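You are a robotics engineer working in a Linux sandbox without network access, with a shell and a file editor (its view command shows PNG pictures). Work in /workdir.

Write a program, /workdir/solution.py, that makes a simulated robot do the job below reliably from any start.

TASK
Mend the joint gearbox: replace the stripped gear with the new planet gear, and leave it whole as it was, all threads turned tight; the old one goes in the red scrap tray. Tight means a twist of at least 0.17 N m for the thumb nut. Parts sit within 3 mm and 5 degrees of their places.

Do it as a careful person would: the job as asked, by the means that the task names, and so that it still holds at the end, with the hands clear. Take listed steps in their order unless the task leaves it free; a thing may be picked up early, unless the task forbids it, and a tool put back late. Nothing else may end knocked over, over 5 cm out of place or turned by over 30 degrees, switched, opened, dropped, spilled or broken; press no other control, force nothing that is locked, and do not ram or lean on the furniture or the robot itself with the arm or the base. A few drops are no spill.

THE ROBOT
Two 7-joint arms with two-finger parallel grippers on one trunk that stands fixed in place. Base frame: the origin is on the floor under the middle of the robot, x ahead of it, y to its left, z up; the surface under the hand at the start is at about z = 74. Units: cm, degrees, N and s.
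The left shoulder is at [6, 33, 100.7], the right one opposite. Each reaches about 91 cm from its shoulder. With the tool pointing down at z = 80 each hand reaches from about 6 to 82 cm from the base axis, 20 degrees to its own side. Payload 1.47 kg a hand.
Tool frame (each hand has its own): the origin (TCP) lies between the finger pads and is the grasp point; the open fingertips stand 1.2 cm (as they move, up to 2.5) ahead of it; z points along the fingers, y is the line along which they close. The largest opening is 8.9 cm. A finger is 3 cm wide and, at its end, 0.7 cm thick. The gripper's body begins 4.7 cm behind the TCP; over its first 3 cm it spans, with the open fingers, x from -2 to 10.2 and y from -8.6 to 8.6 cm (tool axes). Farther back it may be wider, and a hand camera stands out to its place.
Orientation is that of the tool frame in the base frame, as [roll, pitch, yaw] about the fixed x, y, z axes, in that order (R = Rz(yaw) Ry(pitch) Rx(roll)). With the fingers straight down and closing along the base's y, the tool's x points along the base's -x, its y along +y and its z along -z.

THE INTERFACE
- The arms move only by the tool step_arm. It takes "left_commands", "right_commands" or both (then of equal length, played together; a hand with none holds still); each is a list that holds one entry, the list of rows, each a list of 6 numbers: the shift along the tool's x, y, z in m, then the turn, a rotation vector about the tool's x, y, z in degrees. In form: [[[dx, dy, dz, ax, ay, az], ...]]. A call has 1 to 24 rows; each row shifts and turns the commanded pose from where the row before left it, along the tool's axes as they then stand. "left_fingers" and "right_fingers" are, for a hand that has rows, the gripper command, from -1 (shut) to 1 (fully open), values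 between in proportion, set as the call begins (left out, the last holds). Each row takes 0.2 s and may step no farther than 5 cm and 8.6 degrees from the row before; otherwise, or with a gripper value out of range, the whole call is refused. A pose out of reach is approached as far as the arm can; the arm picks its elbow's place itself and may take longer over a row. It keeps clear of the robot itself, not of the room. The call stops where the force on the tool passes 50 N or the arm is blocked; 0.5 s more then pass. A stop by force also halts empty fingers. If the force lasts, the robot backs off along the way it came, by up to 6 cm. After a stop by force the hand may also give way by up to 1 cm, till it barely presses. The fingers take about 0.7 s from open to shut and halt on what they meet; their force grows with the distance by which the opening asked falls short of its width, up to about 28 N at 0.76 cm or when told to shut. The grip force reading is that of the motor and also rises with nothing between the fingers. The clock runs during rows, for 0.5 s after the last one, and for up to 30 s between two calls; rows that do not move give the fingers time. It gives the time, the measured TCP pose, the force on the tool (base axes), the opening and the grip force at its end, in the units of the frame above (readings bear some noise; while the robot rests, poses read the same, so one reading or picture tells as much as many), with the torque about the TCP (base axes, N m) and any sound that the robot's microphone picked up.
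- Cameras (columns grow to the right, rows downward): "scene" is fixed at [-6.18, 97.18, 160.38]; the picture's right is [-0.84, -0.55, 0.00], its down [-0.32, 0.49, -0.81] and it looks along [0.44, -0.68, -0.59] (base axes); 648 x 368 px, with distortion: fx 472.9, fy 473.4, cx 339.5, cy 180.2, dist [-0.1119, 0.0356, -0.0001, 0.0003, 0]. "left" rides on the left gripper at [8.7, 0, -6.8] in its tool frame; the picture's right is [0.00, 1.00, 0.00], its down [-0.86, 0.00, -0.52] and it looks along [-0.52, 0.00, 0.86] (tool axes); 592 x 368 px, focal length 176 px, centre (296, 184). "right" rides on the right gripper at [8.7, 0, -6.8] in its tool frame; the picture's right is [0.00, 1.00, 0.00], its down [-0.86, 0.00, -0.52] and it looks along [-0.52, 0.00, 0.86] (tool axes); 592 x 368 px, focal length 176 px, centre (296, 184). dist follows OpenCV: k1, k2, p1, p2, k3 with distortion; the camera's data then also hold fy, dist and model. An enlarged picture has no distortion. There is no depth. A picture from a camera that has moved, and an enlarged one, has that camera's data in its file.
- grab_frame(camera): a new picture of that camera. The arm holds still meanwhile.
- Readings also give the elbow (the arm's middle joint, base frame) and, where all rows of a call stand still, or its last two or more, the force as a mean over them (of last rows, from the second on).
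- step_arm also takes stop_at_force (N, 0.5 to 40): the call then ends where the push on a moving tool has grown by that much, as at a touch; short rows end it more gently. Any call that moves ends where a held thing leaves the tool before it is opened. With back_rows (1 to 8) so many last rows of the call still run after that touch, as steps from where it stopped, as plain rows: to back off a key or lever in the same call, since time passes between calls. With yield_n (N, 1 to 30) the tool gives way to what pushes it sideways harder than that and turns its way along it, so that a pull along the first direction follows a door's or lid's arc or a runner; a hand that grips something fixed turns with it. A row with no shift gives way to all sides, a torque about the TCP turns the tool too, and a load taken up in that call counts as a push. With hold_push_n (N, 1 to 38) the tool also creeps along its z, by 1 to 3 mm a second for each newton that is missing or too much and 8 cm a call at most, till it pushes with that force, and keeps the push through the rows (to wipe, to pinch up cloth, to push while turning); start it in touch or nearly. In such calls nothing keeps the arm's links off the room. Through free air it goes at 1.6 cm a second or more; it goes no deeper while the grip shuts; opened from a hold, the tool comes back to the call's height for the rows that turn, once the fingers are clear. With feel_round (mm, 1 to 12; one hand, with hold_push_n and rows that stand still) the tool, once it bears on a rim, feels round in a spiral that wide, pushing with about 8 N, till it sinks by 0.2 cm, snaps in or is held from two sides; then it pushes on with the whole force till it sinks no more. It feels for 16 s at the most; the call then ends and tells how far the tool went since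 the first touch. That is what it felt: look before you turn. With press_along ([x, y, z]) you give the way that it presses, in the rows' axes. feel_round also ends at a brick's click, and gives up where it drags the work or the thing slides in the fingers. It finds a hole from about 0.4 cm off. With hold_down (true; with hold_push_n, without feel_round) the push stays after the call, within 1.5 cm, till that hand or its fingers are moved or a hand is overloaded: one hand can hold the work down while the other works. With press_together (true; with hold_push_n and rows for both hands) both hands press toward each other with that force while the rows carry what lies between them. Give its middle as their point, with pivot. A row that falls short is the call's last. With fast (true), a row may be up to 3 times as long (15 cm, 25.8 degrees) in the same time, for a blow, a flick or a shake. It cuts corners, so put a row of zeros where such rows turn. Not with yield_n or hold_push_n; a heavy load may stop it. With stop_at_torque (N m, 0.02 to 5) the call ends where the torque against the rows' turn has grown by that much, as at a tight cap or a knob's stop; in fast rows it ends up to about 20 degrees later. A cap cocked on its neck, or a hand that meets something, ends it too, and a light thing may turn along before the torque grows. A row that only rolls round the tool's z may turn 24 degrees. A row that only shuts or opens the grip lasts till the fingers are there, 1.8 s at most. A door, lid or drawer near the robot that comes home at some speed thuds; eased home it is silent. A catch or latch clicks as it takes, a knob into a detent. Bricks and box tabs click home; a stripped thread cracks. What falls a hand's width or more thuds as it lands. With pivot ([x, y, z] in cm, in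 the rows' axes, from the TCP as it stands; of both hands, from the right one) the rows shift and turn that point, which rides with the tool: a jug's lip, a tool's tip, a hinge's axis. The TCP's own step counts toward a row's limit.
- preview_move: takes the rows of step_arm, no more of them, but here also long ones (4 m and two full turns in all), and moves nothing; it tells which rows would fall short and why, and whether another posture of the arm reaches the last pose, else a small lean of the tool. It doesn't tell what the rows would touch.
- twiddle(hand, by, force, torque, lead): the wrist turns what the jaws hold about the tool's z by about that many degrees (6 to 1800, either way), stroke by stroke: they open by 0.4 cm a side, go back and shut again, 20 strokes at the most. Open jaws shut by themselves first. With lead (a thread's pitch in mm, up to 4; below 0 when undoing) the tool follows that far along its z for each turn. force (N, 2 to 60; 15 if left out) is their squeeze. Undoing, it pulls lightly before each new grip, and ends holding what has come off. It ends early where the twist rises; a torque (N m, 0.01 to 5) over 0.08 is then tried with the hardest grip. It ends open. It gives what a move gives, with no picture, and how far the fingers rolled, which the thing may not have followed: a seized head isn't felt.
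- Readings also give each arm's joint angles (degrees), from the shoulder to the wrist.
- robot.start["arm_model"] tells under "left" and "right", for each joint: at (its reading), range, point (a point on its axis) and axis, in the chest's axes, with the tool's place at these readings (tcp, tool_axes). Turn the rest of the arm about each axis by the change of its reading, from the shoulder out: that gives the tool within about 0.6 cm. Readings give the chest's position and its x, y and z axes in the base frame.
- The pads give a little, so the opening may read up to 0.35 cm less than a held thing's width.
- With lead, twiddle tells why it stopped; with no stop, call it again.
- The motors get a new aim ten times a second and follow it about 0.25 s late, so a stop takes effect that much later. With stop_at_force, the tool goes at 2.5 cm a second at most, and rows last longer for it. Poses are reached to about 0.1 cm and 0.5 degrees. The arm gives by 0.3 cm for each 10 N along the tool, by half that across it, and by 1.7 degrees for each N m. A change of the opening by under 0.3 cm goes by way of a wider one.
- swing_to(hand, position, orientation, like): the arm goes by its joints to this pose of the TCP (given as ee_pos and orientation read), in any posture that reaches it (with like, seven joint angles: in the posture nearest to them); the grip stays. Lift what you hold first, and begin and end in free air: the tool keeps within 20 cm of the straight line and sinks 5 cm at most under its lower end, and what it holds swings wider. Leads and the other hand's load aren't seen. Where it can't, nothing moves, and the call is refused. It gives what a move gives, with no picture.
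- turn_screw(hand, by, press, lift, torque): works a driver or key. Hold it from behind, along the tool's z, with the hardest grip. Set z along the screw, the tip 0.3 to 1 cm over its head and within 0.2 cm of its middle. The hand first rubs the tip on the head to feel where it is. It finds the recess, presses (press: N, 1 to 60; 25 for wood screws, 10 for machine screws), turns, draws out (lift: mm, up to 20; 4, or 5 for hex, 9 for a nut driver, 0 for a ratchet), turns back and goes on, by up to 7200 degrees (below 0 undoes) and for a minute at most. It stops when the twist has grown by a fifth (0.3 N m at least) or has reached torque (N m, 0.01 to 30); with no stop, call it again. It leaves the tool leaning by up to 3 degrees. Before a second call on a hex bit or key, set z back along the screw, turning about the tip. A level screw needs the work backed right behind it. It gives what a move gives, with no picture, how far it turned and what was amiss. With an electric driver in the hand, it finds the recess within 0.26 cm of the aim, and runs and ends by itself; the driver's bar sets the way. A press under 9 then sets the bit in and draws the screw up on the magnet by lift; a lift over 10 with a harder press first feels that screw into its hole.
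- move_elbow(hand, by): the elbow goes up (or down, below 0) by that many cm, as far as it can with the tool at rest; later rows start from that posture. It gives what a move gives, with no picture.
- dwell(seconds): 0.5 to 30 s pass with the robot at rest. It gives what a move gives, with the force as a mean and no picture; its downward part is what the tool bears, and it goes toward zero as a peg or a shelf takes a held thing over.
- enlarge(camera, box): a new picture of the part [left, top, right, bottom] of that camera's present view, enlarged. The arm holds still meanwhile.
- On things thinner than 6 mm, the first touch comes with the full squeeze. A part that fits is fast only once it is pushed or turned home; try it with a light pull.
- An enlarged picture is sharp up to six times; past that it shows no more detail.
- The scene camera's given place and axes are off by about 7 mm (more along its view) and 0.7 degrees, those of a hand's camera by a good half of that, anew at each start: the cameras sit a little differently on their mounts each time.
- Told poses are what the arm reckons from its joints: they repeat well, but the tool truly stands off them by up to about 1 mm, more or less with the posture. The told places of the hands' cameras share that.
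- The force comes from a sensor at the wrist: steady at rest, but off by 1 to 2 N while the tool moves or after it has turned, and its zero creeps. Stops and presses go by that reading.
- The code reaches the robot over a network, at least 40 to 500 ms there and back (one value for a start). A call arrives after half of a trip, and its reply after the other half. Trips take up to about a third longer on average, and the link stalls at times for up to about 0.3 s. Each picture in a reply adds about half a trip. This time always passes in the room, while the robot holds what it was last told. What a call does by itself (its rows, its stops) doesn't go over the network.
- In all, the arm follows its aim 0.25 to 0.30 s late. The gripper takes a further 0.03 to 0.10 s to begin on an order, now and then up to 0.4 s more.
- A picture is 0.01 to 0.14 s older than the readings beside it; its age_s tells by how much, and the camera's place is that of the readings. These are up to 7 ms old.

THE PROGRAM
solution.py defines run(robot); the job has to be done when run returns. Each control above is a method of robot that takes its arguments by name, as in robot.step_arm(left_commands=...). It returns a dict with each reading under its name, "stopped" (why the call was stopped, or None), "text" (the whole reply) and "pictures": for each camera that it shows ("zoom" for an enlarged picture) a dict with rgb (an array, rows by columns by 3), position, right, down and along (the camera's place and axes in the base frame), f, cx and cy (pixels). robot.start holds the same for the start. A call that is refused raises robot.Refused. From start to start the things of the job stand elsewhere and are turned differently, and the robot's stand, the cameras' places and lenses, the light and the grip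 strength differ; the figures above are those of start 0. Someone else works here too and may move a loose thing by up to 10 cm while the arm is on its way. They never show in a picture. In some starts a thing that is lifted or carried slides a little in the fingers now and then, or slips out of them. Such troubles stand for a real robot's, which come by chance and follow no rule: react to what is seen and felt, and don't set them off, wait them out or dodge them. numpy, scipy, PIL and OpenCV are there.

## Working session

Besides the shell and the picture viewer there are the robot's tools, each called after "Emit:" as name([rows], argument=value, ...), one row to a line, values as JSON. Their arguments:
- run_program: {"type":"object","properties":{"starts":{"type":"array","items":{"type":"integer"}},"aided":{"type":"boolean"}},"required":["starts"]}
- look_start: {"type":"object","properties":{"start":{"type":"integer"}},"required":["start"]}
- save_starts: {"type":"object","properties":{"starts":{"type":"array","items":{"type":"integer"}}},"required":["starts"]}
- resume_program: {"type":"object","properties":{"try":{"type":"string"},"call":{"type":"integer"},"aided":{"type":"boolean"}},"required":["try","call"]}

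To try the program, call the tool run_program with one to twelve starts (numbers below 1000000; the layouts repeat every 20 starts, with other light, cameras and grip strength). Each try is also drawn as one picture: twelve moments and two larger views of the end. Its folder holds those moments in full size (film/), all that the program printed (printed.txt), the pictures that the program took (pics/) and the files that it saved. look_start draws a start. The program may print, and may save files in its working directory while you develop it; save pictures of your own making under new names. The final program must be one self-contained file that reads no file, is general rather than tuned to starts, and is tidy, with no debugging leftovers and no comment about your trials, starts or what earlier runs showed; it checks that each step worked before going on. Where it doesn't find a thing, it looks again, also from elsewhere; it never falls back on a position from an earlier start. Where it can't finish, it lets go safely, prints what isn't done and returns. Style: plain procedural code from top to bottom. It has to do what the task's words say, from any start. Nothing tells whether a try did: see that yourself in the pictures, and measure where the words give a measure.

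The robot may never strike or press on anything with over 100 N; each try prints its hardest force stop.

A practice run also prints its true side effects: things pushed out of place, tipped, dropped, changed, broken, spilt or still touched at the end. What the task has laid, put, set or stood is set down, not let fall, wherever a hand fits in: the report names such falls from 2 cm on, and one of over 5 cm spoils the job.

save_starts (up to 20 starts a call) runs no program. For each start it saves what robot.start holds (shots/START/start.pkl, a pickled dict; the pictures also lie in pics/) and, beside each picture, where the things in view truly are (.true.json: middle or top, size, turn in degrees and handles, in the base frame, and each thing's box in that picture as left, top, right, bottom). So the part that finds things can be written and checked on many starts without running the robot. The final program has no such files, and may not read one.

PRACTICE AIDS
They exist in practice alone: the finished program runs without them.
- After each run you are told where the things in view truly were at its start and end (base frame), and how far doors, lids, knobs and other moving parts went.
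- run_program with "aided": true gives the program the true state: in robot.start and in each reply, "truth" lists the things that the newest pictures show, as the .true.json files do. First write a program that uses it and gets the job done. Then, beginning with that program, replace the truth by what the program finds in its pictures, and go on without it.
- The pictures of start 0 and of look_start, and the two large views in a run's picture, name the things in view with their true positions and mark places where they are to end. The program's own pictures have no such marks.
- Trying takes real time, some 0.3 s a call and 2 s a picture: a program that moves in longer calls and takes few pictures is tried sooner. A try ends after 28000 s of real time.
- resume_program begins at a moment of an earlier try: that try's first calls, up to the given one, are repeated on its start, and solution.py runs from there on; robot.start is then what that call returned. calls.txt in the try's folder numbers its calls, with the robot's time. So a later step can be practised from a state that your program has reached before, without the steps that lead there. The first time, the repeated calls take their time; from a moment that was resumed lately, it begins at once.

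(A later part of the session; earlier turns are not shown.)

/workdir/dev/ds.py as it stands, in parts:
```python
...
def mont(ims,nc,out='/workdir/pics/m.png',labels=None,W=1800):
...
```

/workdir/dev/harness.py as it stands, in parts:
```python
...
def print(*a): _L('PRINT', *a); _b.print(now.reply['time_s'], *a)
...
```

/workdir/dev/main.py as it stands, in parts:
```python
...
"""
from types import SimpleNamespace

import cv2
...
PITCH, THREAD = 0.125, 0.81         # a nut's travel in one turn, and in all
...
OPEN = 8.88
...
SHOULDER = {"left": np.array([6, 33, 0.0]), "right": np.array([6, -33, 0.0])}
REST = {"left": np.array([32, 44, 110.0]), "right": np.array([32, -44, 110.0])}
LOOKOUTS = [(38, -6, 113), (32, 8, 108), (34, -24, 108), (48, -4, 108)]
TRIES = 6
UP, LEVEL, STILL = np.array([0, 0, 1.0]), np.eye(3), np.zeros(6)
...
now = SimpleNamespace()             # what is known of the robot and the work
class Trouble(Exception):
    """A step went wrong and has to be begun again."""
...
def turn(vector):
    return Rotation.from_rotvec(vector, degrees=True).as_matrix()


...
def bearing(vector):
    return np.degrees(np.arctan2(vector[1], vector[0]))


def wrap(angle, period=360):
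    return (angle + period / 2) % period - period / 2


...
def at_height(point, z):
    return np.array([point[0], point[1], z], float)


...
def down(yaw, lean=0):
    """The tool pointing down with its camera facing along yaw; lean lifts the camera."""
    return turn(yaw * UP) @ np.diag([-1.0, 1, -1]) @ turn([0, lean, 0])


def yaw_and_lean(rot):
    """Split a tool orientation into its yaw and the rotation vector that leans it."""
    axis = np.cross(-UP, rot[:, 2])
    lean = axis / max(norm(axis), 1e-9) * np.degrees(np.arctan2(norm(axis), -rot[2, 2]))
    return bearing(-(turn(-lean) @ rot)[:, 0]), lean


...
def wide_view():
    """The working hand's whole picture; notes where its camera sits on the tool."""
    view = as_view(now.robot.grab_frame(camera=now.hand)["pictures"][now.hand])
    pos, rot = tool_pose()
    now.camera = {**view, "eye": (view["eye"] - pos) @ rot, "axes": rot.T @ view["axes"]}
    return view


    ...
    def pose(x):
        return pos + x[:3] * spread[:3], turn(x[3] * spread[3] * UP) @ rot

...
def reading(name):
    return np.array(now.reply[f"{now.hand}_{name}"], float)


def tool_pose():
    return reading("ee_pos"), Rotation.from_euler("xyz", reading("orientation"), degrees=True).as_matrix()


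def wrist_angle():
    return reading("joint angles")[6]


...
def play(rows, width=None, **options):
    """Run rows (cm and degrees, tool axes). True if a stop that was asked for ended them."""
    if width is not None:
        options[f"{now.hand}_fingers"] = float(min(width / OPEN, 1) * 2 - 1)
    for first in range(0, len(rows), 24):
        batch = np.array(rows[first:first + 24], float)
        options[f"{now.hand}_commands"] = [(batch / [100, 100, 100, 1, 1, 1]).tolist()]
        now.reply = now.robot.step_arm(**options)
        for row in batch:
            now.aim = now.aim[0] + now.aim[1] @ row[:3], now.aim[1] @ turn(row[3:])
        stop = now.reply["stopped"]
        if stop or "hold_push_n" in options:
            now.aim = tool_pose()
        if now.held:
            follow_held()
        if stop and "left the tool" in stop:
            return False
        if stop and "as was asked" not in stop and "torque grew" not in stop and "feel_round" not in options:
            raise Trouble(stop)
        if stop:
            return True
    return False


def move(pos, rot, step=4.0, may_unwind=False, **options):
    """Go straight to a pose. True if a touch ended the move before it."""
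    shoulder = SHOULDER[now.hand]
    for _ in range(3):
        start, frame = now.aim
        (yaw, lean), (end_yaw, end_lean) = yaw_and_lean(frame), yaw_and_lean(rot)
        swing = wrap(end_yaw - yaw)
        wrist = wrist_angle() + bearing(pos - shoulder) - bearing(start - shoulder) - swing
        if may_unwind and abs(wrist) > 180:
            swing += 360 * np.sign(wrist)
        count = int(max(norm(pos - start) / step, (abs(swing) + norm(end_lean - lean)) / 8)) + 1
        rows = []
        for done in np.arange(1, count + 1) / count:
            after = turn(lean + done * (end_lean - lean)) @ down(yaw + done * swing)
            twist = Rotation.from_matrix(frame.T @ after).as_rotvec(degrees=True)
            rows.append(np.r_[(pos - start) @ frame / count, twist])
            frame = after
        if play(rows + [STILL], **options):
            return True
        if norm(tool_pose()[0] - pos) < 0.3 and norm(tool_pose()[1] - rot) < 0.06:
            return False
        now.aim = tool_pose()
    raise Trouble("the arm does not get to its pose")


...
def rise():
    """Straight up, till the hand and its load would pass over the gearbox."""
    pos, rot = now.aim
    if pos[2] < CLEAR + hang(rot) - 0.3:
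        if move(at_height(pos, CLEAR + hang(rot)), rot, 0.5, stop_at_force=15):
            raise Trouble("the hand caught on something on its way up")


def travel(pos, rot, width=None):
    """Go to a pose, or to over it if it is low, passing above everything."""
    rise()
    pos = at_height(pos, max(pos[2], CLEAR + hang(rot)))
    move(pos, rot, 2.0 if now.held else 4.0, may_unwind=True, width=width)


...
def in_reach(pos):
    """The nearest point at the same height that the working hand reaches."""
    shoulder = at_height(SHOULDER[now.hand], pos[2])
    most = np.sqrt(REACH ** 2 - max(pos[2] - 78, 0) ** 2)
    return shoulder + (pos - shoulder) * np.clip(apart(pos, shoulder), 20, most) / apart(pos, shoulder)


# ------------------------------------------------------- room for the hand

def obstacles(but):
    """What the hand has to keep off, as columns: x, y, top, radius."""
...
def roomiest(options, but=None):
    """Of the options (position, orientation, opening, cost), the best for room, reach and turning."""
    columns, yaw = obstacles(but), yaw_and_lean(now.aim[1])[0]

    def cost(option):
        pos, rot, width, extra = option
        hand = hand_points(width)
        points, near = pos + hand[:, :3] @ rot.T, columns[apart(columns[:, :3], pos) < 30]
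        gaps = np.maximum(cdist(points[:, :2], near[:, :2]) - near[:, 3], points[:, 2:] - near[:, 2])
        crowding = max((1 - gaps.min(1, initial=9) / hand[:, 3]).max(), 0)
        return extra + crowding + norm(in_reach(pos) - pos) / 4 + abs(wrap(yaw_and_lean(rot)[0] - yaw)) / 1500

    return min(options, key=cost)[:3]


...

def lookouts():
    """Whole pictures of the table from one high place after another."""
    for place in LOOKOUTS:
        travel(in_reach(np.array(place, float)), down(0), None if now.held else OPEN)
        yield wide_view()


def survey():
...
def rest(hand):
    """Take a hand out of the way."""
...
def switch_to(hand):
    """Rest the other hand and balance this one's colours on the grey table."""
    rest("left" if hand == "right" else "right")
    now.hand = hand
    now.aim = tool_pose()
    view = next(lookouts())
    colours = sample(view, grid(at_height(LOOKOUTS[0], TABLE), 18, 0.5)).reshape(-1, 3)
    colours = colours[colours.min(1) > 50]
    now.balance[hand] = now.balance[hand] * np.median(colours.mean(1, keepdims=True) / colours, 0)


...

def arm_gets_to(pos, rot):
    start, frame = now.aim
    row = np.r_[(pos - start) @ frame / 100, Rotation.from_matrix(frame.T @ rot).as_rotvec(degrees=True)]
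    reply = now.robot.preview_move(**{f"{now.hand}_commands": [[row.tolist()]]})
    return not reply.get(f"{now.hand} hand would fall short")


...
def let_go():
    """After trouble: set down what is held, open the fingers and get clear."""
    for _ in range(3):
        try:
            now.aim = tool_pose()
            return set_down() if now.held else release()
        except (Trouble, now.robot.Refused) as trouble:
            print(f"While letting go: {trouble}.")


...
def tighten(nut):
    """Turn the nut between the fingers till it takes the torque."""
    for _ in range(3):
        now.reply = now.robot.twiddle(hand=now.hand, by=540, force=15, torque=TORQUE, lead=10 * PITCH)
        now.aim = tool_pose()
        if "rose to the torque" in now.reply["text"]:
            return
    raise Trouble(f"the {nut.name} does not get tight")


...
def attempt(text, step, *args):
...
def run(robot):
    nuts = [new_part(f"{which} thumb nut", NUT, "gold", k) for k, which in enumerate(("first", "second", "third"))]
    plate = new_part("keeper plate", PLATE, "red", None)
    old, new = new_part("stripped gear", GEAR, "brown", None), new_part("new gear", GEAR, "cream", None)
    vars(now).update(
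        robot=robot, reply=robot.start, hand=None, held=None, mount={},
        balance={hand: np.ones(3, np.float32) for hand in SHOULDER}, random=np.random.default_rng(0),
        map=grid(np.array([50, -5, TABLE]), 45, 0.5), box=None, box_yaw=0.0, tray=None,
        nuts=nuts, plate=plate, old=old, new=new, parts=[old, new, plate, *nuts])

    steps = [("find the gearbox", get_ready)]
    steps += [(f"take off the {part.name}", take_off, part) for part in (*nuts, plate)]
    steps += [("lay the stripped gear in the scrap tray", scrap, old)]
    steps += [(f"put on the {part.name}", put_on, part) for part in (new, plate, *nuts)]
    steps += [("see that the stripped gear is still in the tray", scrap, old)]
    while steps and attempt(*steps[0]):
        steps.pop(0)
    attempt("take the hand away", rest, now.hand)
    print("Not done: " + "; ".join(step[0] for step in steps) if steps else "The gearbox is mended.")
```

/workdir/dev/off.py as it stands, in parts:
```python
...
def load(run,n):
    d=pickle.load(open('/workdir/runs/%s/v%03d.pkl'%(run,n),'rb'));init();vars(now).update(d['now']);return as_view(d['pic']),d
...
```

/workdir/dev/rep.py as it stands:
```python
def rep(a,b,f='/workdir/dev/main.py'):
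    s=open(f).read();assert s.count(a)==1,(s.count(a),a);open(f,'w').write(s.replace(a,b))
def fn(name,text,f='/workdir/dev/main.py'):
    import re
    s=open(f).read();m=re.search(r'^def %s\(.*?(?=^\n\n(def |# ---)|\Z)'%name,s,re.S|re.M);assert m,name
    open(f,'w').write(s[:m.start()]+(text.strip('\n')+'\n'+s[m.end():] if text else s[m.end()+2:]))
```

```bash
cd /workdir && grep -n "put_on" runs/009_start21/log.txt | head; sed 's/right joints allow[^]]*\]//' runs/009_start21/log.txt | awk '/> put_on keeper/,/> put_on second/' | cut -c1-330
```

```text
374:> put_on new gear t 402.2 call 195
454:< put_on None [34.03 -0.29 78.42]R(y8.8 t0.0)[0. 0. 1.]
455:> put_on keeper plate t 451.3 call 220
539:< put_on None [36.49 -3.51 80.99]R(y8.7 t0.0)[0. 0. 1.]
540:> put_on first thumb nut t 495.3 call 246
630:< put_on None [40.57 -2.91 81.57]R(y8.7 t0.0)[0. 0. 1.]
631:> put_on second thumb nut t 599.7 call 288
721:< put_on None [34.   -0.28 81.52]R(y8.6 t0.0)[0. 0. 1.]
722:> put_on third thumb nut t 702.1 call 330
813:< put_on None [35.03 -7.25 81.53]R(y8.5 t0.0)[0. 0. 1.]
> put_on keeper plate t 451.3 call 220
>> fetch keeper plate t 451.3 call 220
>>> find keeper plate t 451.3 call 220
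>>>> stands_near keeper plate [ 55.51 -10.44  74.  ] t 451.3 call 220
<<<<< roomiest ([ 55.51 -10.44  77.35],R(y-19.4 t180.0),2.80)
  M 221 454.6 r step [55.6, -10.22, 87.1] [179.9, 0.3, -19.2] F [0.1, 0.3, -0.1] Mz 0.0 w 8.88 j -18.1 61.3 e 124.62 
  PIC 42 call 222 ('joint', [36.5, -3.5, 78.2], -81.0, 0) ('plane', [40.5, -2.9, 79.6], 9.0, 0) ('plane', [34.0, -0.3, 79.6], 9.0, 0) ('plane', [35.0, -7.3, 79.6], -111.0, 0) ('keepe', [56.4, -10.3, 74.9], -81.0, 0) ('thumb', [50.5, 4.5, 74.9], 97.0, 0) ('thumb', [29.4, 11.0, 74.9], 160.0, 0) ('thumb', [30.9, -18.5, 74.9], 160.0
<<<<< search (0.76339346,[ 55.51 -10.44  74.  ],R(y8.8 t0.0))
<<<<< fit ([ 55.48 -10.47  74.  ],R(y8.7 t0.0),1.00)
<<<<< shows_colour True
<<<< stands_near True [ 55.48 -10.47  74.  ]R(y8.7 t0.0)[0. 0. 1.]
<<< find True [ 55.48 -10.47  74.  ]R(y8.7 t0.0)[0. 0. 1.]
>>> pick keeper plate t 454.6 call 222
<<<< roomiest ([ 55.48 -10.47  77.35],R(y-34.4 t180.0),2.80)
  M 223 456.2 r step [55.54, -10.28, 87.14] [179.9, 0.3, -34.1] F [-0.2, 0.1, -0.1] Mz 0.01 w 2.76 j -15.9 74.4 e 125.0 
  M 224 461.6 r step [55.49, -10.25, 77.78] [179.9, 0.4, -34.0] F [0.2, -0.2, 0.2] Mz 0.0 w 2.76 j -11.3 79.7 e 121.61 
  M 225 462.7 r step [55.52, -10.25, 77.37] [179.9, 0.4, -34.0] F [-0.4, 0.0, 0.1] Mz 0.0 w 2.76 j -11.0 79.9 e 121.5 
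  M 226 463.7 r step [55.52, -10.26, 77.38] [179.9, 0.3, -34.0] F [-0.2, 0.0, 0.4] Mz -0.01 w 1.6 j -11.0 79.9 e 121.51 
<<< pick None [ 55.48 -10.47  74.  ]R(y8.7 t0.0)[0. 0. 1.]
  PIC 43 call 227 ('joint', [36.5, -3.5, 78.2], -81.0, 0) ('plane', [40.5, -2.9, 79.6], 9.0, 0) ('plane', [34.0, -0.3, 79.6], 9.0, 0) ('plane', [35.0, -7.3, 79.6], -111.0, 0) ('keepe', [56.5, -10.1, 75.0], -81.0, 0) ('thumb', [50.5, 4.5, 74.9], 97.0, 0) ('thumb', [29.4, 11.0, 74.9], 160.0, 0) ('thumb', [30.9, -18.5, 74.9], 160.0
<<< search (0.4902684,[ 55.6  -10.29  74.1 ],R(y8.7 t0.0))
<<< fit ([ 55.62 -10.28  74.05],R(y8.8 t0.0),0.69)
<<< shows_colour True
<<< measure_grip None [ 55.59 -10.25  74.  ]R(y8.8 t0.0)[0. 0. 1.] [ 0.07 -0.05  3.38] 1.0048459023511436
<< fetch None [ 55.59 -10.25  74.  ]R(y8.8 t0.0)[0. 0. 1.]
<<< roomiest ([33.03 -1.01 92.5 ],R(y-34.4 t180.0),8.88)
  M 228 469.2 r step [55.54, -10.24, 87.95] [179.9, 0.4, -34.0] F [-0.2, 0.5, -0.9] Mz 0.0 w 1.6 j -16.4 74.1 e 125.09 
  M 229 472.6 r step [32.94, -0.92, 92.61] [179.9, 0.4, -34.0] F [0.3, 0.2, -0.4] Mz 0.0 w 1.6 j -13.9 71.8 e 129.7 
  PIC 44 call 230 ('joint', [36.5, -3.5, 78.2], -81.0, 0) ('plane', [40.5, -2.9, 79.6], 9.0, 0) ('plane', [34.0, -0.3, 79.6], 9.0, 0) ('plane', [35.0, -7.3, 79.6], -111.0, 0) ('keepe', [34.0, -0.8, 90.2], -81.0, 0) ('thumb', [50.5, 4.5, 74.9], 97.0, 0) ('thumb', [29.4, 11.0, 74.9], 160.0, 0) ('thumb', [30.9, -18.5, 74.9], 160.0,
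<<< search (0.69159895,[36.57 -3.44 78.3 ],R(y0.0 t0.0))
<<< fit ([36.54 -3.44 78.3 ],R(y0.0 t0.0),0.93)
<<< search (0.2379453,[36.54 -3.44 78.3 ],R(y8.8 t0.0))
<<< fit ([36.51 -3.44 78.3 ],R(y9.0 t0.0),0.93)
<< locate_box view [36.51 -3.44 78.3 ] 8.96
  M 231 474.6 r step [36.38, -3.26, 88.01] [-179.9, 0.3, -33.5] F [-0.1, 0.6, -0.9] Mz 0.01 w 1.6 j -19.5 74.1 e 130.1 
  PIC 45 call 232 ('joint', [36.5, -3.5, 78.2], -81.0, 0) ('plane', [40.5, -2.9, 79.6], 9.0, 0) ('plane', [34.0, -0.3, 79.6], 9.0, 0) ('plane', [35.0, -7.3, 79.6], -111.0, 0) ('keepe', [37.4, -3.2, 85.7], -81.0, 0) ('thumb', [50.5, 4.5, 74.9], 97.0, 0) ('thumb', [29.4, 11.0, 74.9], 160.0, 0) ('thumb', [30.9, -18.5, 74.9], 160.0,
<<< search (0.44846192,[36.51 -3.44 78.3 ],R(y0.0 t0.0))
<<< fit ([36.56 -3.46 78.3 ],R(y0.0 t0.0),0.72)
<< box_in_place True
  PIC 46 call 233 ('joint', [36.5, -3.5, 78.2], -81.0, 0) ('plane', [40.5, -2.9, 79.6], 9.0, 0) ('plane', [34.0, -0.3, 79.6], 9.0, 0) ('plane', [35.0, -7.3, 79.6], -111.0, 0) ('keepe', [37.4, -3.2, 85.7], -81.0, 0) ('thumb', [50.5, 4.5, 74.9], 97.0, 0) ('thumb', [29.4, 11.0, 74.9], 160.0, 0) ('thumb', [30.9, -18.5, 74.9], 160.0,
<< search (0.49131176,[36.39 -3.3  84.63],R(y9.3 t0.0))
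<< fit ([36.46 -3.33 84.72],R(y9.5 t0.0),0.68)
<< shows_colour True
<< measure_grip None [36.42 -3.31 84.67]R(y9.5 t0.0)[0. 0. 1.] [0.08 0.02 3.34] 1.0048459023511436
  M 234 475.9 r step [36.34, -3.26, 87.78] [-179.9, 0.3, -33.5] F [0.2, 0.2, -0.8] Mz 0.0 w 1.6 j -19.5 74.7 e 130.09 
>> push_home keeper plate [36.46 -3.38 84.24] R(y-34.0 t180.0) t 475.9 call 234
  M 235 478.0 r step [36.38, -3.25, 86.22] [-179.9, 0.3, -33.5] F [0.0, -0.2, -0.3] Mz 0.0 w 1.6 j -19.5 78.4 e 130.01 
  M 236 479.8 r step [36.43, -3.34, 85.59] [-179.9, 0.3, -33.5] F [-0.3, 0.4, -0.7] Mz -0.01 w 1.6 j -19.2 79.8 e 129.89  stopped in row 6 (right hand): the force on the tool changed by as much as was asked; the commanded pose now lies on the row's line, as far along as the tool got
  PIC 47 call 237 ('joint', [36.5, -3.5, 78.2], -81.0, 0) ('plane', [40.5, -2.9, 79.6], 9.0, 0) ('plane', [34.0, -0.3, 79.6], 9.0, 0) ('plane', [35.0, -7.3, 79.6], -111.0, 0) ('keepe', [37.5, -3.2, 83.2], -81.0, 3) ('thumb', [50.5, 4.5, 74.9], 97.0, 0) ('thumb', [29.4, 11.0, 74.9], 160.0, 0) ('thumb', [30.9, -18.5, 74.9], 160.0,
<<<< search (0.46772623,[36.47 -3.39 82.05],R(y9.5 t0.0))
<<<< fit ([36.53 -3.36 82.23],R(y9.4 t0.0),0.59)
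<<<< shows_colour True
<<<< measure_grip None [36.5  -3.33 82.18]R(y9.4 t0.0)[0. 0. 1.] [ 0.07 -0.04  3.41] 1.0048459023511436
<<< height_left 1.28
  PIC 48 call 238 ('joint', [36.5, -3.5, 78.2], -81.0, 0) ('plane', [40.5, -2.9, 79.6], 9.0, 0) ('plane', [34.0, -0.3, 79.6], 9.0, 0) ('plane', [35.0, -7.3, 79.6], -111.0, 0) ('keepe', [37.5, -3.2, 83.2], -81.0, 3) ('thumb', [50.5, 4.5, 74.9], 97.0, 0) ('thumb', [29.4, 11.0, 74.9], 160.0, 0) ('thumb', [30.9, -18.5, 74.9], 160.0,
<<<< search (0.55373037,[36.51 -3.44 78.3 ],R(y0.0 t0.0))
<<<< fit ([36.56 -3.47 78.3 ],R(y0.0 t0.0),0.84)
<<< box_in_place True
  M 239 488.4 r step [36.41, -3.52, 84.28] [-179.2, 0.0, -34.7] F [0.3, 0.9, 0.0] Mz 0.0 w 1.6 j -18.1 82.8 e 129.69  the right tool went since the first touch: [-0.05, -0.2, -0.05] stopped in row 3 (right hand): it sank and bears again, or is held from two sides; the commanded pose is now the measured one
  PIC 49 call 240 ('joint', [36.5, -3.5, 78.2], -81.0, 0) ('plane', [40.5, -2.9, 79.6], 9.0, 0) ('plane', [34.0, -0.3, 79.6], 9.0, 0) ('plane', [35.0, -7.3, 79.6], -111.0, 0) ('keepe', [37.5, -3.4, 81.9], -81.0, 0) ('thumb', [50.5, 4.5, 74.9], 97.0, 0) ('thumb', [29.4, 11.0, 74.9], 160.0, 0) ('thumb', [30.9, -18.5, 74.9], 160.0,
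<<<< search (0.3563316,[36.58 -3.67 81.18],R(y8.2 t0.0))
<<<< fit ([36.52 -3.55 81.01],R(y8.6 t0.0),0.56)
<<<< shows_colour True
<<<< measure_grip None [36.49 -3.53 80.96]R(y8.6 t0.0)[0. 0. 1.] [0.07 0.01 3.32] 1.0048459023511436
<<< height_left 0.06
<< push_home None [36.49 -3.53 80.96]R(y8.6 t0.0)[0. 0. 1.]
  M 241 489.6 r step [36.41, -3.52, 84.27] [-179.2, 0.0, -34.7] F [0.0, 0.3, 0.0] Mz 0.0 w 2.81 j -18.1 82.8 e 129.69 
  M 242 492.4 r step [36.47, -3.62, 87.01] [-179.2, 0.1, -34.7] F [0.0, 0.0, -0.2] Mz 0.0 w 2.81 j -18.4 75.7 e 130.09 
<<< roomiest ([32.97 -0.99 92.5 ],R(y-34.7 t180.0),8.88)
  M 243 493.7 r step [32.99, -1.06, 92.45] [-179.8, 0.0, -34.7] F [0.1, -0.2, -0.6] Mz -0.01 w 2.81 j -12.6 72.8 e 129.72 
  PIC 50 call 244 ('joint', [36.5, -3.5, 78.2], -81.0, 0) ('plane', [40.5, -2.9, 79.6], 9.0, 0) ('plane', [34.0, -0.3, 79.6], 9.0, 0) ('plane', [35.0, -7.3, 79.6], -111.0, 0) ('keepe', [37.5, -3.4, 81.9], -81.0, 0) ('thumb', [50.5, 4.5, 74.9], 97.0, 0) ('thumb', [29.4, 11.0, 74.9], 160.0, 0) ('thumb', [30.9, -18.5, 74.9], 160.0,
<<< search (0.7261635,[36.71 -3.44 78.3 ],R(y0.0 t0.0))
<<< fit ([36.56 -3.42 78.3 ],R(y0.0 t0.0),1.00)
<<< search (0.33620283,[36.49 -3.42 78.3 ],R(y9.0 t0.0))
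<<< fit ([36.52 -3.41 78.3 ],R(y8.8 t0.0),1.00)
<< locate_box view [36.52 -3.41 78.3 ] 8.82
>> over_seat keeper plate t 493.7 call 244
<<< roomiest ([36.52 -3.41 84.25],R(y-34.7 t180.0),2.80)
  M 245 495.3 r step [34.93, -2.32, 88.53] [180.0, 0.0, -34.8] F [0.1, -0.2, -0.5] Mz -0.02 w 8.88 j -16.9 75.9 e 130.11 
  PIC 51 call 246 ('joint', [36.5, -3.5, 78.2], -81.0, 0) ('plane', [40.5, -2.9, 79.6], 9.0, 0) ('plane', [34.0, -0.3, 79.6], 9.0, 0) ('plane', [35.0, -7.3, 79.6], -111.0, 0) ('keepe', [37.5, -3.4, 81.9], -81.0, 0) ('thumb', [50.5, 4.5, 74.9], 97.0, 0) ('thumb', [29.4, 11.0, 74.9], 160.0, 0) ('thumb', [30.9, -18.5, 74.9], 160.0,
<<< search (0.59413683,[36.52 -3.41 80.9 ],R(y8.8 t0.0))
<<< fit ([36.49 -3.51 80.99],R(y8.7 t0.0),0.89)
<<< shows_colour True
<< over_seat 0.09 [36.49 -3.51 80.99]R(y8.7 t0.0)[0. 0. 1.]
< put_on None [36.49 -3.51 80.99]R(y8.7 t0.0)[0. 0. 1.]
> put_on first thumb nut t 495.3 call 246
>> fetch first thumb nut t 495.3 call 246
>>> find first thumb nut t 495.3 call 246
>>>> stands_near first thumb nut [50.62  4.53 74.  ] t 495.3 call 246
<<<<< roomiest ([50.62  4.53 76.9 ],R(y-4.7 t180.0),3.60)
  M 247 497.4 r step [50.67, 4.47, 87.03] [-180.0, -0.1, -4.8] F [0.0, -0.2, -0.3] Mz 0.0 w 8.88 j -0.9 65.5 e 121.6 
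  PIC 52 call 248 ('joint', [36.5, -3.5, 78.2], -81.0, 0) ('plane', [40.5, -2.9, 79.6], 9.0, 0) ('plane', [34.0, -0.3, 79.6], 9.0, 0) ('plane', [35.0, -7.3, 79.6], -111.0, 0) ('keepe', [37.5, -3.4, 81.9], -81.0, 0) ('thumb', [50.5, 4.5, 74.9], 97.0, 0) ('thumb', [29.4, 11.0, 74.9], 160.0, 0) ('thumb', [30.9, -18.5, 74.9], 160.0,
<<<<< search (0.65161455,[50.57  4.48 74.  ],R(y0.0 t0.0))
<<<<< fit ([50.6   4.46 74.  ],R(y0.0 t0.0),1.00)
<<<<< shows_colour True
<<<< stands_near True [50.6   4.46 74.  ]R(y0.0 t0.0)[0. 0. 1.]
<<< find True [50.6   4.46 74.  ]R(y0.0 t0.0)[0. 0. 1.]
>>> pick first thumb nut t 497.4 call 248
<<<< roomiest ([50.6   4.46 76.9 ],R(y55.3 t180.0),3.60)
  M 249 500.1 r step [50.65, 4.37, 87.06] [179.9, -0.3, 55.3] F [-0.2, 0.3, -0.4] Mz 0.0 w 3.55 j -6.9 10.0 e 120.0 
  M 250 505.5 r step [50.66, 4.39, 77.7] [179.9, -0.3, 55.2] F [-0.1, -0.2, 0.1] Mz 0.0 w 3.55 j -3.5 14.0 e 116.39 
  M 251 506.8 r step [50.64, 4.37, 76.96] [179.9, -0.3, 55.2] F [-0.2, 0.4, -0.2] Mz 0.0 w 3.55 j -3.1 14.3 e 116.12 
  M 252 507.8 r step [50.64, 4.37, 76.96] [179.9, -0.3, 55.2] F [-0.3, 0.4, -0.3] Mz 0.0 w 2.35 j -3.1 14.3 e 116.12 
<<< pick None [50.6   4.46 74.  ]R(y0.0 t0.0)[0. 0. 1.]
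  PIC 53 call 253 ('joint', [36.5, -3.5, 78.2], -81.0, 0) ('plane', [40.5, -2.9, 79.6], 9.0, 0) ('plane', [34.0, -0.3, 79.6], 9.0, 0) ('plane', [35.0, -7.3, 79.6], -111.0, 0) ('keepe', [37.5, -3.4, 81.9], -81.0, 0) ('thumb', [50.6, 4.5, 74.9], 97.0, 1) ('thumb', [29.4, 11.0, 74.9], 160.0, 0) ('thumb', [30.9, -18.5, 74.9], 160.0,
<<< search (0.46597356,[50.66  4.34 74.  ],R(y0.0 t0.0))
<<< fit ([50.59  4.28 73.88],R(y0.0 t0.0),1.00)
<<< shows_colour True
<<< measure_grip None [50.66  4.39 74.  ]R(y0.0 t0.0)[0. 0. 1.] [0.01 0.   2.96] 0.9863290657343691
<< fetch None [50.66  4.39 74.  ]R(y0.0 t0.0)[0. 0. 1.]
<<< roomiest ([34.07 -6.94 92.5 ],R(y55.3 t180.0),8.88)
  M 254 513.2 r step [50.62, 4.37, 87.46] [179.9, -0.3, 55.2] F [-0.2, -0.5, -0.6] Mz 0.0 w 2.35 j -7.0 10.0 e 120.11 
  M 255 516.2 r step [34.05, -7.0, 92.44] [-179.9, 0.0, 55.2] F [0.3, -0.4, -0.6] Mz 0.0 w 2.35 j -66.6 15.0 e 126.28 
  PIC 54 call 256 ('joint', [36.5, -3.5, 78.2], -81.0, 0) ('plane', [40.5, -2.9, 79.6], 9.0, 0) ('plane', [34.0, -0.3, 79.6], 9.0, 0) ('plane', [35.0, -7.3, 79.6], -111.0, 0) ('keepe', [37.5, -3.4, 81.9], -81.0, 0) ('thumb', [34.0, -6.9, 90.4], 97.0, 0) ('thumb', [29.4, 11.0, 74.9], 160.0, 0) ('thumb', [30.9, -18.5, 74.9], 160.0
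<<< search (0.7102247,[36.52 -3.41 78.3 ],R(y0.0 t0.0))
<<< fit ([36.56 -3.47 78.3 ],R(y0.0 t0.0),1.00)
<<< search (0.31370023,[36.56 -3.54 78.3 ],R(y8.8 t0.0))
<<< fit ([36.55 -3.49 78.3 ],R(y8.7 t0.0),1.00)
<< locate_box view [36.55 -3.49 78.3 ] 8.72
  M 257 521.6 r step [40.54, -3.0, 87.37] [180.0, 0.3, -139.9] F [-2.7, -1.5, 0.6] Mz -0.02 w 2.35 j -36.8 -135.3 e 114.82 
  PIC 55 call 258 ('joint', [36.5, -3.5, 78.2], -81.0, 0) ('plane', [40.5, -2.9, 79.6], 9.0, 0) ('plane', [34.0, -0.3, 79.6], 9.0, 0) ('plane', [35.0, -7.3, 79.6], -111.0, 0) ('keepe', [37.5, -3.4, 81.9], -81.0, 0) ('thumb', [40.4, -2.9, 85.4], -98.0, 1) ('thumb', [29.4, 11.0, 74.9], 160.0, 0) ('thumb', [30.9, -18.5, 74.9], 160.
<<< search (0.64202946,[36.55 -3.49 78.3 ],R(y0.0 t0.0))
<<< fit ([36.6  -3.51 78.3 ],R(y0.0 t0.0),0.94)
<< box_in_place True
  PIC 56 call 259 ('joint', [36.5, -3.5, 78.2], -81.0, 0) ('plane', [40.5, -2.9, 79.6], 9.0, 0) ('plane', [34.0, -0.3, 79.6], 9.0, 0) ('plane', [35.0, -7.3, 79.6], -111.0, 0) ('keepe', [37.5, -3.4, 81.9], -81.0, 0) ('thumb', [40.4, -2.9, 85.4], -98.0, 1) ('thumb', [29.4, 11.0, 74.9], 160.0, 0) ('thumb', [30.9, -18.5, 74.9], 160.
<< search (0.47396258,[40.66 -2.82 84.31],R(y164.9 t0.0))
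<< fit ([40.63 -2.86 84.32],R(y164.9 t0.0),0.99)
<< shows_colour True
<< measure_grip None [40.54 -2.94 84.44]R(y164.9 t0.0)[0. 0. 1.] [-0.02  0.05  2.93] 0.9863290657343691
  M 260 523.0 r step [40.56, -2.99, 87.08] [180.0, 0.3, -139.9] F [-2.6, -1.7, 0.4] Mz -0.01 w 2.35 j -36.6 -135.2 e 114.81 
  M 261 524.6 r step [40.55, -3.0, 85.78] [180.0, 0.3, -139.9] F [0.2, 0.2, 0.0] Mz 0.0 w 2.35 j -36.4 -134.8 e 114.4 
  M 262 526.4 r step [40.62, -2.96, 85.17] [-180.0, 0.4, -139.9] F [0.2, 1.4, 0.2] Mz 0.0 w 2.35 j -36.1 -134.6 e 114.29  stopped in row 6 (right hand): the force on the tool changed by as much as was asked; the commanded pose now lies on the row's line, as far along as the tool got
<< lower -0.07
>> screw_on first thumb nut t 526.4 call 262
  M 263 529.6 r step [40.57, -2.9, 85.1] [-179.7, 0.1, -80.0] F [3.2, 3.9, -1.1] Mz 0.02 w 2.35 j -15.5 132.9 e 128.58 
  M 264 533.7 r step [40.59, -3.03, 85.09] [179.7, 0.0, -139.6] F [0.0, -0.4, 0.0] Mz 0.0 w 3.44 j -36.1 -135.2 e 114.1 
  M 265 534.7 r step [40.56, -3.02, 85.08] [179.7, -0.1, -139.8] F [-0.6, 0.4, 0.2] Mz -0.01 w 2.35 j -36.1 -135.1 e 114.1 
  M 266 537.9 r step [40.57, -2.99, 84.98] [-179.8, 0.2, -80.3] F [2.0, 1.6, 1.8] Mz 0.02 w 2.35 j -16.4 133.3 e 128.5 
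  M 267 542.0 r step [40.53, -2.98, 84.96] [179.8, 0.1, -139.5] F [-0.4, 0.2, 0.1] Mz 0.0 w 3.44 j -36.1 -135.2 e 114.31 
  M 268 543.2 r step [40.54, -3.0, 84.96] [179.8, 0.1, -139.6] F [0.1, -0.6, 0.0] Mz 0.01 w 2.4 j -36.1 -135.2 e 114.31 
  M 269 546.4 r step [40.59, -3.0, 84.89] [-179.7, 0.2, -80.0] F [3.5, 2.1, 1.7] Mz 0.01 w 2.4 j -16.7 133.4 e 128.49 
  M 270 550.4 r step [40.62, -3.0, 84.88] [179.7, 0.2, -139.6] F [0.0, 0.2, 0.3] Mz 0.01 w 3.36 j -36.0 -135.0 e 114.01 
  M 271 551.7 r step [40.59, -2.99, 84.88] [-180.0, 0.0, -139.7] F [-0.1, 0.4, 0.6] Mz 0.02 w 2.35 j -35.8 -134.8 e 114.09 
  M 272 554.9 r step [40.57, -2.96, 84.76] [-179.8, 0.2, -80.1] F [2.1, 1.7, 2.6] Mz 0.03 w 2.35 j -16.5 133.7 e 128.4 
  M 273 559.0 r step [40.53, -3.02, 84.66] [179.7, 0.0, -139.8] F [0.2, 0.2, 0.3] Mz -0.01 w 3.44 j -35.9 -134.7 e 113.89 
  M 274 560.4 r step [40.53, -3.02, 84.66] [180.0, 0.4, -140.0] F [0.7, -0.6, 0.3] Mz -0.01 w 2.35 j -36.1 -134.3 e 114.0 
  M 275 563.7 r step [40.59, -3.0, 84.57] [-179.8, 0.2, -80.3] F [5.8, 2.6, -0.8] Mz 0.03 w 2.35 j -16.1 134.0 e 128.41 
  M 276 567.7 r step [40.63, -2.97, 84.58] [179.7, 0.0, -139.5] F [0.2, 0.3, -0.2] Mz 0.01 w 3.44 j -35.8 -135.1 e 113.89 
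  M 277 568.8 r step [40.6, -2.97, 84.57] [179.8, -0.1, -140.1] F [0.4, 0.0, -0.2] Mz 0.02 w 2.4 j -35.7 -134.5 e 113.89 
  M 278 572.2 r step [40.56, -2.95, 84.49] [-179.9, 0.1, -80.2] F [2.1, 4.2, 1.6] Mz 0.02 w 2.4 j -15.4 134.1 e 128.4 
  M 279 576.3 r step [40.57, -2.94, 84.42] [179.7, -0.1, -139.7] F [-0.1, 0.4, -0.3] Mz 0.0 w 3.36 j -35.6 -134.7 e 113.7 
  M 280 577.3 r step [40.54, -3.01, 84.43] [179.7, -0.1, -139.8] F [0.1, 0.6, 0.0] Mz 0.01 w 2.35 j -35.8 -134.7 e 113.79 
  M 281 580.6 r step [40.64, -3.08, 84.3] [-179.8, 0.1, -64.5] F [3.8, -0.1, 0.2] Mz -0.11 w 2.35 j -18.7 119.9 e 128.1  stopped in row 13 (right hand): the torque grew by the amount asked; the commanded pose is now the measured one
<< screw_on None [40.62 -2.9  82.24]R(y164.9 t0.1)[-0. -0.  1.]
>> tighten first thumb nut t 580.6 call 281
  M 282 591.9 r twid [40.62, -3.08, 84.32] [-180.0, 0.1, -69.8] F [3.0, 1.3, -0.9] Mz 0.02 w 3.55 j -16.5 124.0 e 128.31 fingers rolled: 1.0 strokes: 2 stopped: the twist at the wrist rose to the torque asked for
<< tighten None [40.62 -2.9  82.24]R(y164.9 t0.1)[-0. -0.  1.]
  M 283 593.0 r step [40.7, -3.09, 84.4] [-180.0, 0.1, -69.7] F [4.2, 1.1, 1.4] Mz 0.05 w 4.72 j -16.6 123.9 e 128.31 
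  M 284 595.0 r step [40.65, -3.03, 87.06] [-180.0, 0.1, -69.8] F [0.1, -0.2, -0.1] Mz 0.0 w 4.75 j -19.3 119.8 e 129.01 
<<< roomiest ([35.07  0.54 92.5 ],R(y-69.8 t180.0),8.88)
  M 285 596.5 r step [35.0, 0.53, 92.52] [-179.9, 0.1, -69.7] F [-0.3, -0.3, 0.0] Mz 0.0 w 4.75 j -18.7 113.8 e 130.09 
  PIC 57 call 286 ('joint', [36.5, -3.5, 78.2], -81.0, 0) ('plane', [40.5, -2.9, 79.6], 9.0, 0) ('plane', [34.0, -0.3, 79.6], 8.0, 0) ('plane', [35.0, -7.3, 79.6], -111.0, 0) ('keepe', [37.5, -3.4, 81.9], -81.0, 0) ('thumb', [40.5, -2.9, 82.5], -22.0, 0) ('thumb', [29.4, 11.0, 74.9], 160.0, 0) ('thumb', [30.9, -18.5, 74.9], 160.
<<< search (0.71402454,[36.55 -3.49 78.3 ],R(y0.0 t0.0))
<<< fit ([36.6  -3.47 78.3 ],R(y0.0 t0.0),1.00)
<<< search (0.31798625,[36.53 -3.47 78.3 ],R(y8.7 t0.0))
<<< fit ([36.58 -3.44 78.3 ],R(y8.7 t0.0),0.99)
<< locate_box view [36.58 -3.44 78.3 ] 8.73
>> over_seat first thumb nut t 596.5 call 286
<<< roomiest ([40.58 -2.82 84.4 ],R(y5.2 t180.0),3.60)
  M 287 599.7 r step [38.59, -2.99, 88.57] [179.9, 0.1, 5.4] F [0.4, 0.1, -0.3] Mz 0.0 w 8.83 j -17.1 39.2 e 129.89 
  PIC 58 call 288 ('joint', [36.5, -3.5, 78.2], -81.0, 0) ('plane', [40.5, -2.9, 79.6], 9.0, 0) ('plane', [34.0, -0.3, 79.6], 8.0, 0) ('plane', [35.0, -7.3, 79.6], -111.0, 0) ('keepe', [37.5, -3.4, 81.9], -81.0, 0) ('thumb', [40.5, -2.9, 82.5], -22.0, 0) ('thumb', [29.4, 11.0, 74.9], 160.0, 0) ('thumb', [30.9, -18.5, 74.9], 160.
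<<< search (0.39988568,[40.58 -2.82 81.6 ],R(y8.7 t0.0))
<<< fit ([40.57 -2.91 81.57],R(y8.7 t0.0),0.97)
<<< shows_colour True
<< over_seat 0.07 [40.57 -2.91 81.57]R(y8.7 t0.0)[0. 0. 1.]
< put_on None [40.57 -2.91 81.57]R(y8.7 t0.0)[0. 0. 1.]
> put_on second thumb nut t 599.7 call 288
```

```bash
cd /workdir && python3 -c "
import json,glob,collections
d=collections.defaultdict(list)
for i in range(20):
    f=glob.glob(f'shots/{i}/pics/*scene*.true.json')[0]
    t=json.load(open(f)); t=t if isinstance(t,list) else t.get('things',t)
    for x in t: d[x['name']].append((i,x.get('centre'),x.get('size')))
for k,v in d.items(): print(k,len(v),v[0], max(x[1][2]+x[2][2]/2 for x in v if x[1] and x[2]))
"; cat runs/009_start21/printed.txt; cat dev/off.py dev/ds.py
```

```text
joint motor 20 (0, [38.3, 16.8, 78.2], [16.8, 16.8, 8.4]) 82.4
ring gear 20 (0, [38.3, 16.8, 78.9], [15.0, 15.0, 1.2]) 79.5
sun gear 20 (0, [38.3, 16.8, 79.6], [4.1, 4.1, 2.6]) 80.89999999999999
planet gear 60 (0, [42.4, 16.7, 79.6], [4.9, 5.0, 2.6]) 80.89999999999999
keeper plate 20 (0, [39.3, 16.8, 81.9], [9.2, 8.2, 1.9]) 82.85000000000001
thumb nut 60 (0, [42.3, 16.7, 82.4], [2.4, 2.4, 1.8]) 83.30000000000001
stripped gear 20 (0, [36.4, 20.4, 79.6], [4.7, 5.0, 2.6]) 80.89999999999999
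827.8 The gearbox is mended.
from ds import *
import main
from main import *
np.set_printoptions(precision=2,suppress=True,linewidth=170)
def init():
    nuts = [new_part(f"{which} thumb nut", NUT, "gold", k) for k, which in enumerate(("first", "second", "third"))]
    plate = new_part("keeper plate", PLATE, "red", None)
    old, new = new_part("stripped gear", GEAR, "brown", None), new_part("new gear", GEAR, "cream", None)
    vars(now).update(hand='right', held=None, mount={},balance={hand: np.ones(3, np.float32) for hand in SHOULDER}, random=np.random.default_rng(0),
        map=grid(np.array([50, -5, TABLE]), 45, 0.5), box=None, box_yaw=0.0, tray=None,nuts=nuts, plate=plate, old=old, new=new, parts=[old, new, plate, *nuts])
def bal(s):
    colours = sample(as_view(s['pic']), grid(at_height(LOOKOUTS[0], TABLE), 18, 0.5)).reshape(-1, 3)
    colours = colours[colours.min(1) > 50]
    now.balance['right'] = now.balance['right'] * np.median(colours.mean(1, keepdims=True) / colours, 0)
def load(run,n):
    d=pickle.load(open('/workdir/runs/%s/v%03d.pkl'%(run,n),'rb'));init();vars(now).update(d['now']);return as_view(d['pic']),d
def draw(view,model,pos,rot,im=None,col=(0,255,0),k=1):
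    if im is None: im=cv2.resize(np.clip(view['image'],0,255).astype(np.uint8),None,fx=k,fy=k,interpolation=cv2.INTER_CUBIC)
    pts=visible_edges(view,model,pos,rot)[0] if model.shape[1]>3 else model
    for u in project(view,pos+pts@rot.T): cv2.circle(im,tuple(int(x) for x in np.round(((u+.5)*k-.5)*16)),12,col,-1,cv2.LINE_AA,4)
    return im
import pickle,glob,numpy as np,cv2
from PIL import Image
def shots(name,runs='008'):
    out=[]
    for f in sorted(glob.glob('/workdir/runs/%s_start*/shot_*_%s.pkl'%(runs,name))):
        s=pickle.load(open(f,'rb'));s['file']=f;s['id']=f.split('/')[-2][-7:].replace('start','s').replace('_','')+'_'+f.split('shot_')[1][:3];out.append(s)
    return out
def mont(ims,nc,out='/workdir/pics/m.png',labels=None,W=1800):
    w=max(i.shape[1] for i in ims);h=max(i.shape[0] for i in ims)
    M=np.zeros((h*((len(ims)+nc-1)//nc),w*nc,3),np.uint8)
    for k,i in enumerate(ims):
        i=np.ascontiguousarray(np.clip(i,0,255).astype(np.uint8))
        if i.ndim==2:i=np.dstack([i]*3)
        if labels: cv2.putText(i,str(labels[k]),(2,12),0,.45,(0,255,0),1)
        M[h*(k//nc):h*(k//nc)+i.shape[0],w*(k%nc):w*(k%nc)+i.shape[1]]=i
    if M.shape[1]>W: M=cv2.resize(M,(W,M.shape[0]*W//M.shape[1]),interpolation=cv2.INTER_AREA)
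    Image.fromarray(M).save(out)
def cview(s):
    import vis
    M=pickle.load(open('/workdir/dev/mounts.pkl','rb'))
    return vis.make_view(s['pic'],M[s['file'].rsplit('/',1)[0]][:6])
def tr(s,name): return [t for t in s['truth'] if t['name']==name]Traceback (most recent call last):
  File "<string>", line 8, in <module>
    for k,v in d.items(): print(k,len(v),v[0], max(x[1][2]+x[2][2]/2 for x in v if x[1] and x[2]))
                                               ~~~^^^^^^^^^^^^^^^^^^^^^^^^^^^^^^^^^^^^^^^^^^^^^^^
ValueError: max() iterable argument is empty
```

```bash
cd /workdir && python3 -c "
import json,glob,collections
d=collections.defaultdict(list)
for i in range(20):
    f=glob.glob(f'shots/{i}/pics/*scene*.true.json')[0]
    t=json.load(open(f)); t=t if isinstance(t,list) else t.get('things',t)
    for x in t: d[x['name']].append((i,x.get('centre'),x.get('size')))
for k,v in d.items(): print(k,len(v),v[0], max([x[1][2]+x[2][2]/2 for x in v if x[1] and x[2] and len(x[2])>2]+[0]))
" | tail -n +8; cd dev; python3 -c "
from ds import *
mont([np.array(Image.open(glob.glob(f'/workdir/shots/{i}/pics/*scene.png')[0])) for i in (0,2,6,11,12,15)],3)"
```

```text
red scrap tray 20 (0, None, [11.2, 9.2]) 0
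scrap tray 19 (0, [54.1, 11.7, 75.5], [12.0, 10.0, 3.0]) 77.0
gearbox leaflet 6 (0, [73.2, 5.9, 87.3], [42.0, 19.3, 26.5]) 100.55
orange plug 19 (0, [39.4, -26.9, 74.7], [1.4, 1.4, 5.0]) 77.2
red plug 18 (1, [33.2, -36.9, 74.7], [1.4, 1.4, 5.0]) 77.2
black plug 14 (2, [27.0, -31.9, 74.6], [1.8, 1.2, 4.9]) 77.05
```

View /workdir/pics/m.png

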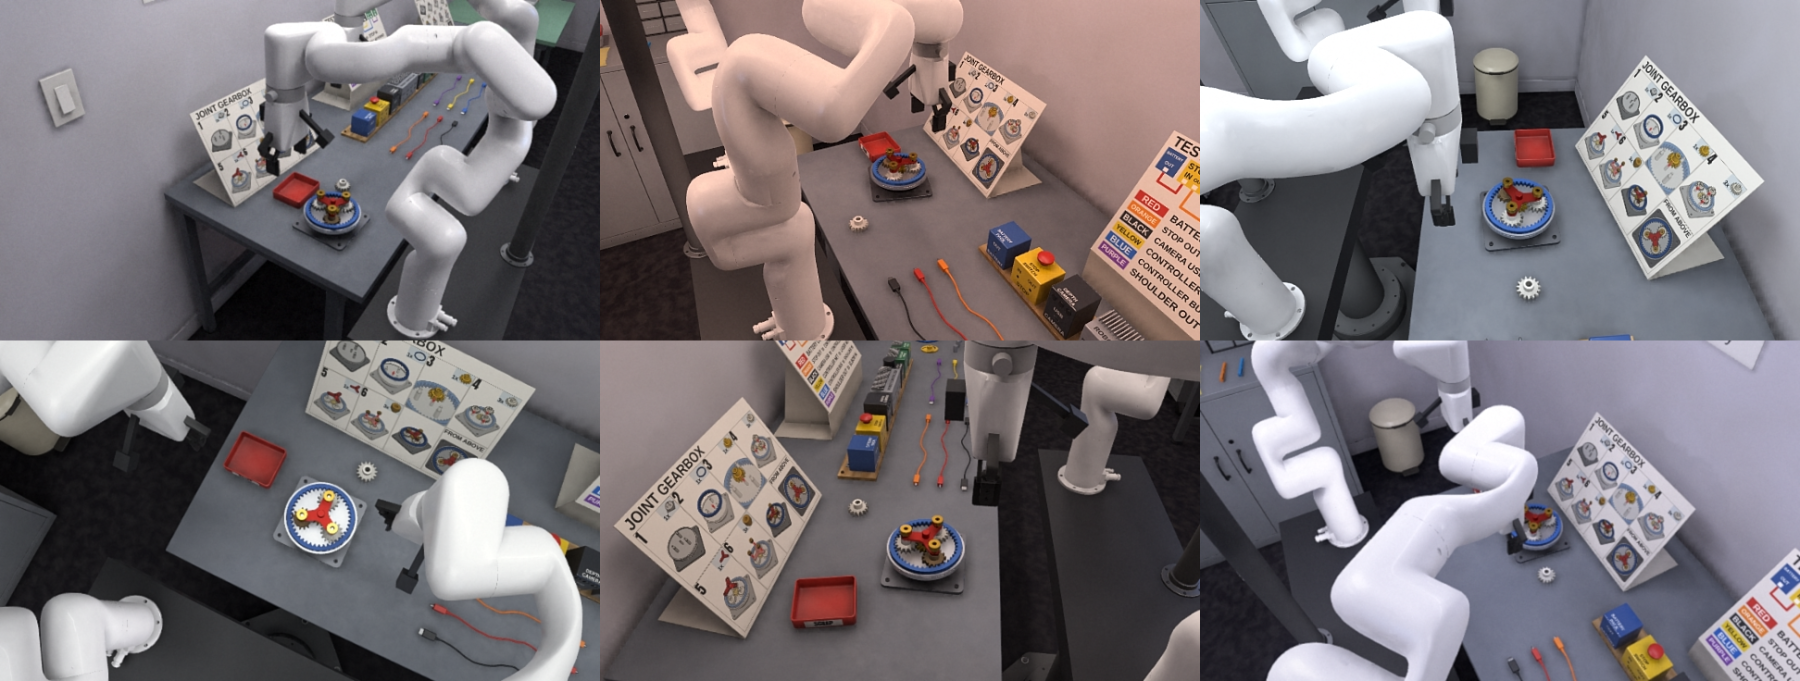

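```bash
cd /workdir/dev && cp main.py main_009.py && cat > t.py <<'EOF'
from rep import *
rep('''REST = {"left": np.array([32, 44, 110.0]), "right": np.array([32, -44, 110.0])}
''','''MIRROR = {"left": -1, "right": 1}   # the left arm's joints count the other way
REST = {"left": (32, 48, 110), "right": (32, -48, 110)}
''')
rep('from types import SimpleNamespace\n','from contextlib import suppress\nfrom types import SimpleNamespace\n')
fn('wrist_angle','''
def tool_yaw():
    return yaw_and_lean(tool_pose()[1])[0]


def wrist_for(pos, yaw):
    """The last joint's angle at a pose, with the elbow up; its range is about 180 each way."""
    return wrap(180 + bearing(pos - SHOULDER[now.hand]) - yaw)


def wrist_angle():
    """The angle that the last joint would now have with the elbow up."""
    joint = MIRROR[now.hand] * reading("joint angles")[6]
    return joint + wrap(wrist_for(tool_pose()[0], tool_yaw()) - joint)
''')
rep('''        for row in batch:
            now.aim = now.aim[0] + now.aim[1] @ row[:3], now.aim[1] @ turn(row[3:])
        stop = now.reply["stopped"]
        if stop or "hold_push_n" in options:
            now.aim = tool_pose()
''','''        stop = now.reply["stopped"]
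''')
rep('''        batch = np.array(rows[first:first + 24], float)
        options[f"{now.hand}_commands"] = [(batch / [100, 100, 100, 1, 1, 1]).tolist()]
''','''        batch = np.array(rows[first:first + 24]) / [100, 100, 100, 1, 1, 1]
        options[f"{now.hand}_commands"] = [batch.tolist()]
''')
fn('move','''
def move(pos, rot, step=4.0, may_unwind=False, **options):
    """Go straight to a pose. True if a touch ended the move before it."""
    shoulder = SHOULDER[now.hand]
    for _ in range(3):
        start, frame = tool_pose()
        (yaw, lean), (end_yaw, end_lean) = yaw_and_lean(frame), yaw_and_lean(rot)
        swing = wrap(end_yaw - yaw)
        wrist = wrist_angle() + bearing(pos - shoulder) - bearing(start - shoulder) - swing
        if may_unwind and abs(wrist) > 183:
            swing += 360 * np.sign(wrist)
        count = int(max(norm(pos - start) / step, (abs(swing) + norm(end_lean - lean)) / 8)) + 1
        rows = []
        for done in np.arange(1, count + 1) / count:
            after = turn(lean + done * (end_lean - lean)) @ down(yaw + done * swing)
            twist = Rotation.from_matrix(frame.T @ after).as_rotvec(degrees=True)
            rows.append(np.r_[(pos - start) @ frame / count, twist])
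            frame = after
        if play(rows + [STILL], **options):
            return True
        if norm(tool_pose()[0] - pos) < 0.35 and norm(tool_pose()[1] - rot) < 0.06:
            return False
    raise Trouble("the arm does not get to its pose")
''')
fn('lookouts','''
def lookouts():
    """Whole pictures of the table from one high place after another."""
    for place in LOOKOUTS:
        go_high(place)
        yield wide_view()
''')
rep('''

# ------------------------------------------------------- room for the hand''','''

def go_high(place):
    """Go to a high place, the camera facing ahead. An empty hand swings there and brings its elbow up."""
    place = in_reach(np.array(place, float))
    if now.held:
        return travel(place, down(0))
    rise()
    pos, rot = tool_pose()
    with suppress(Trouble):                             # the swing also frees an arm that is at a joint's end
        move(in_reach(at_height(pos, max(pos[2], 102))), rot, width=OPEN)
    side, outward = MIRROR[now.hand], bearing(place - SHOULDER[now.hand])
    posture = [side * outward - 25, 0, 25, 100, 0, 90, side * wrist_for(place, 0)]
    try:
        now.reply = now.robot.swing_to(hand=now.hand, position=place.tolist(), orientation=[180, 0, 180],
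                                       like=[float(angle) for angle in posture])
    except now.robot.Refused:
        travel(place, down(0))


# ------------------------------------------------------- room for the hand''')
rep('''    columns, yaw = obstacles(but), yaw_and_lean(now.aim[1])[0]
''','''    columns, wrist_now = obstacles(but), wrist_angle()
''')
rep('''        return extra + crowding + norm(in_reach(pos) - pos) / 4 + abs(wrap(yaw_and_lean(rot)[0] - yaw)) / 1500
''','''        wrist = wrist_for(pos, yaw_and_lean(rot)[0])
        turning = abs(wrist - wrist_now) / 1500 + max(abs(wrist) - 140, 0) / 300
        return extra + crowding + norm(in_reach(pos) - pos) / 4 + turning
''')
fn('rest','')
rep('''    rest("left" if hand == "right" else "right")
    now.hand = hand
    now.aim = tool_pose()
''','''    now.hand = "left" if hand == "right" else "right"
    go_high(REST[now.hand])
    now.hand = hand
''')
rep('''            now.aim = tool_pose()
            return set''','''            return set''')
rep('''lead=10 * PITCH)
        now.aim = tool_pose()
''','''lead=10 * PITCH)
''')
rep('attempt("take the hand away", rest, now.hand)','attempt("take the hand away", go_high, REST[now.hand])')
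s=open('main.py').read()
s=s.replace('yaw_and_lean(now.aim[1])[0]','tool_yaw()').replace('pos, rot = now.aim','pos, rot = tool_pose()')
open('main.py','w').write(s)
fn('arm_gets_to','')
EOF
python3 t.py; grep -n "now.aim" main.py
```

```text
1019:    travel(pos, now.aim[1], nut.width + 1)
1021:    reach_for(nut, pos, now.aim[1], nut.width + 1)
1161:            move(at_height(pos, now.aim[0][2] - 0.3), rot)
1208:        reach_for(part, part.pos + part.grip * UP, now.aim[1], part.width + 1)
```

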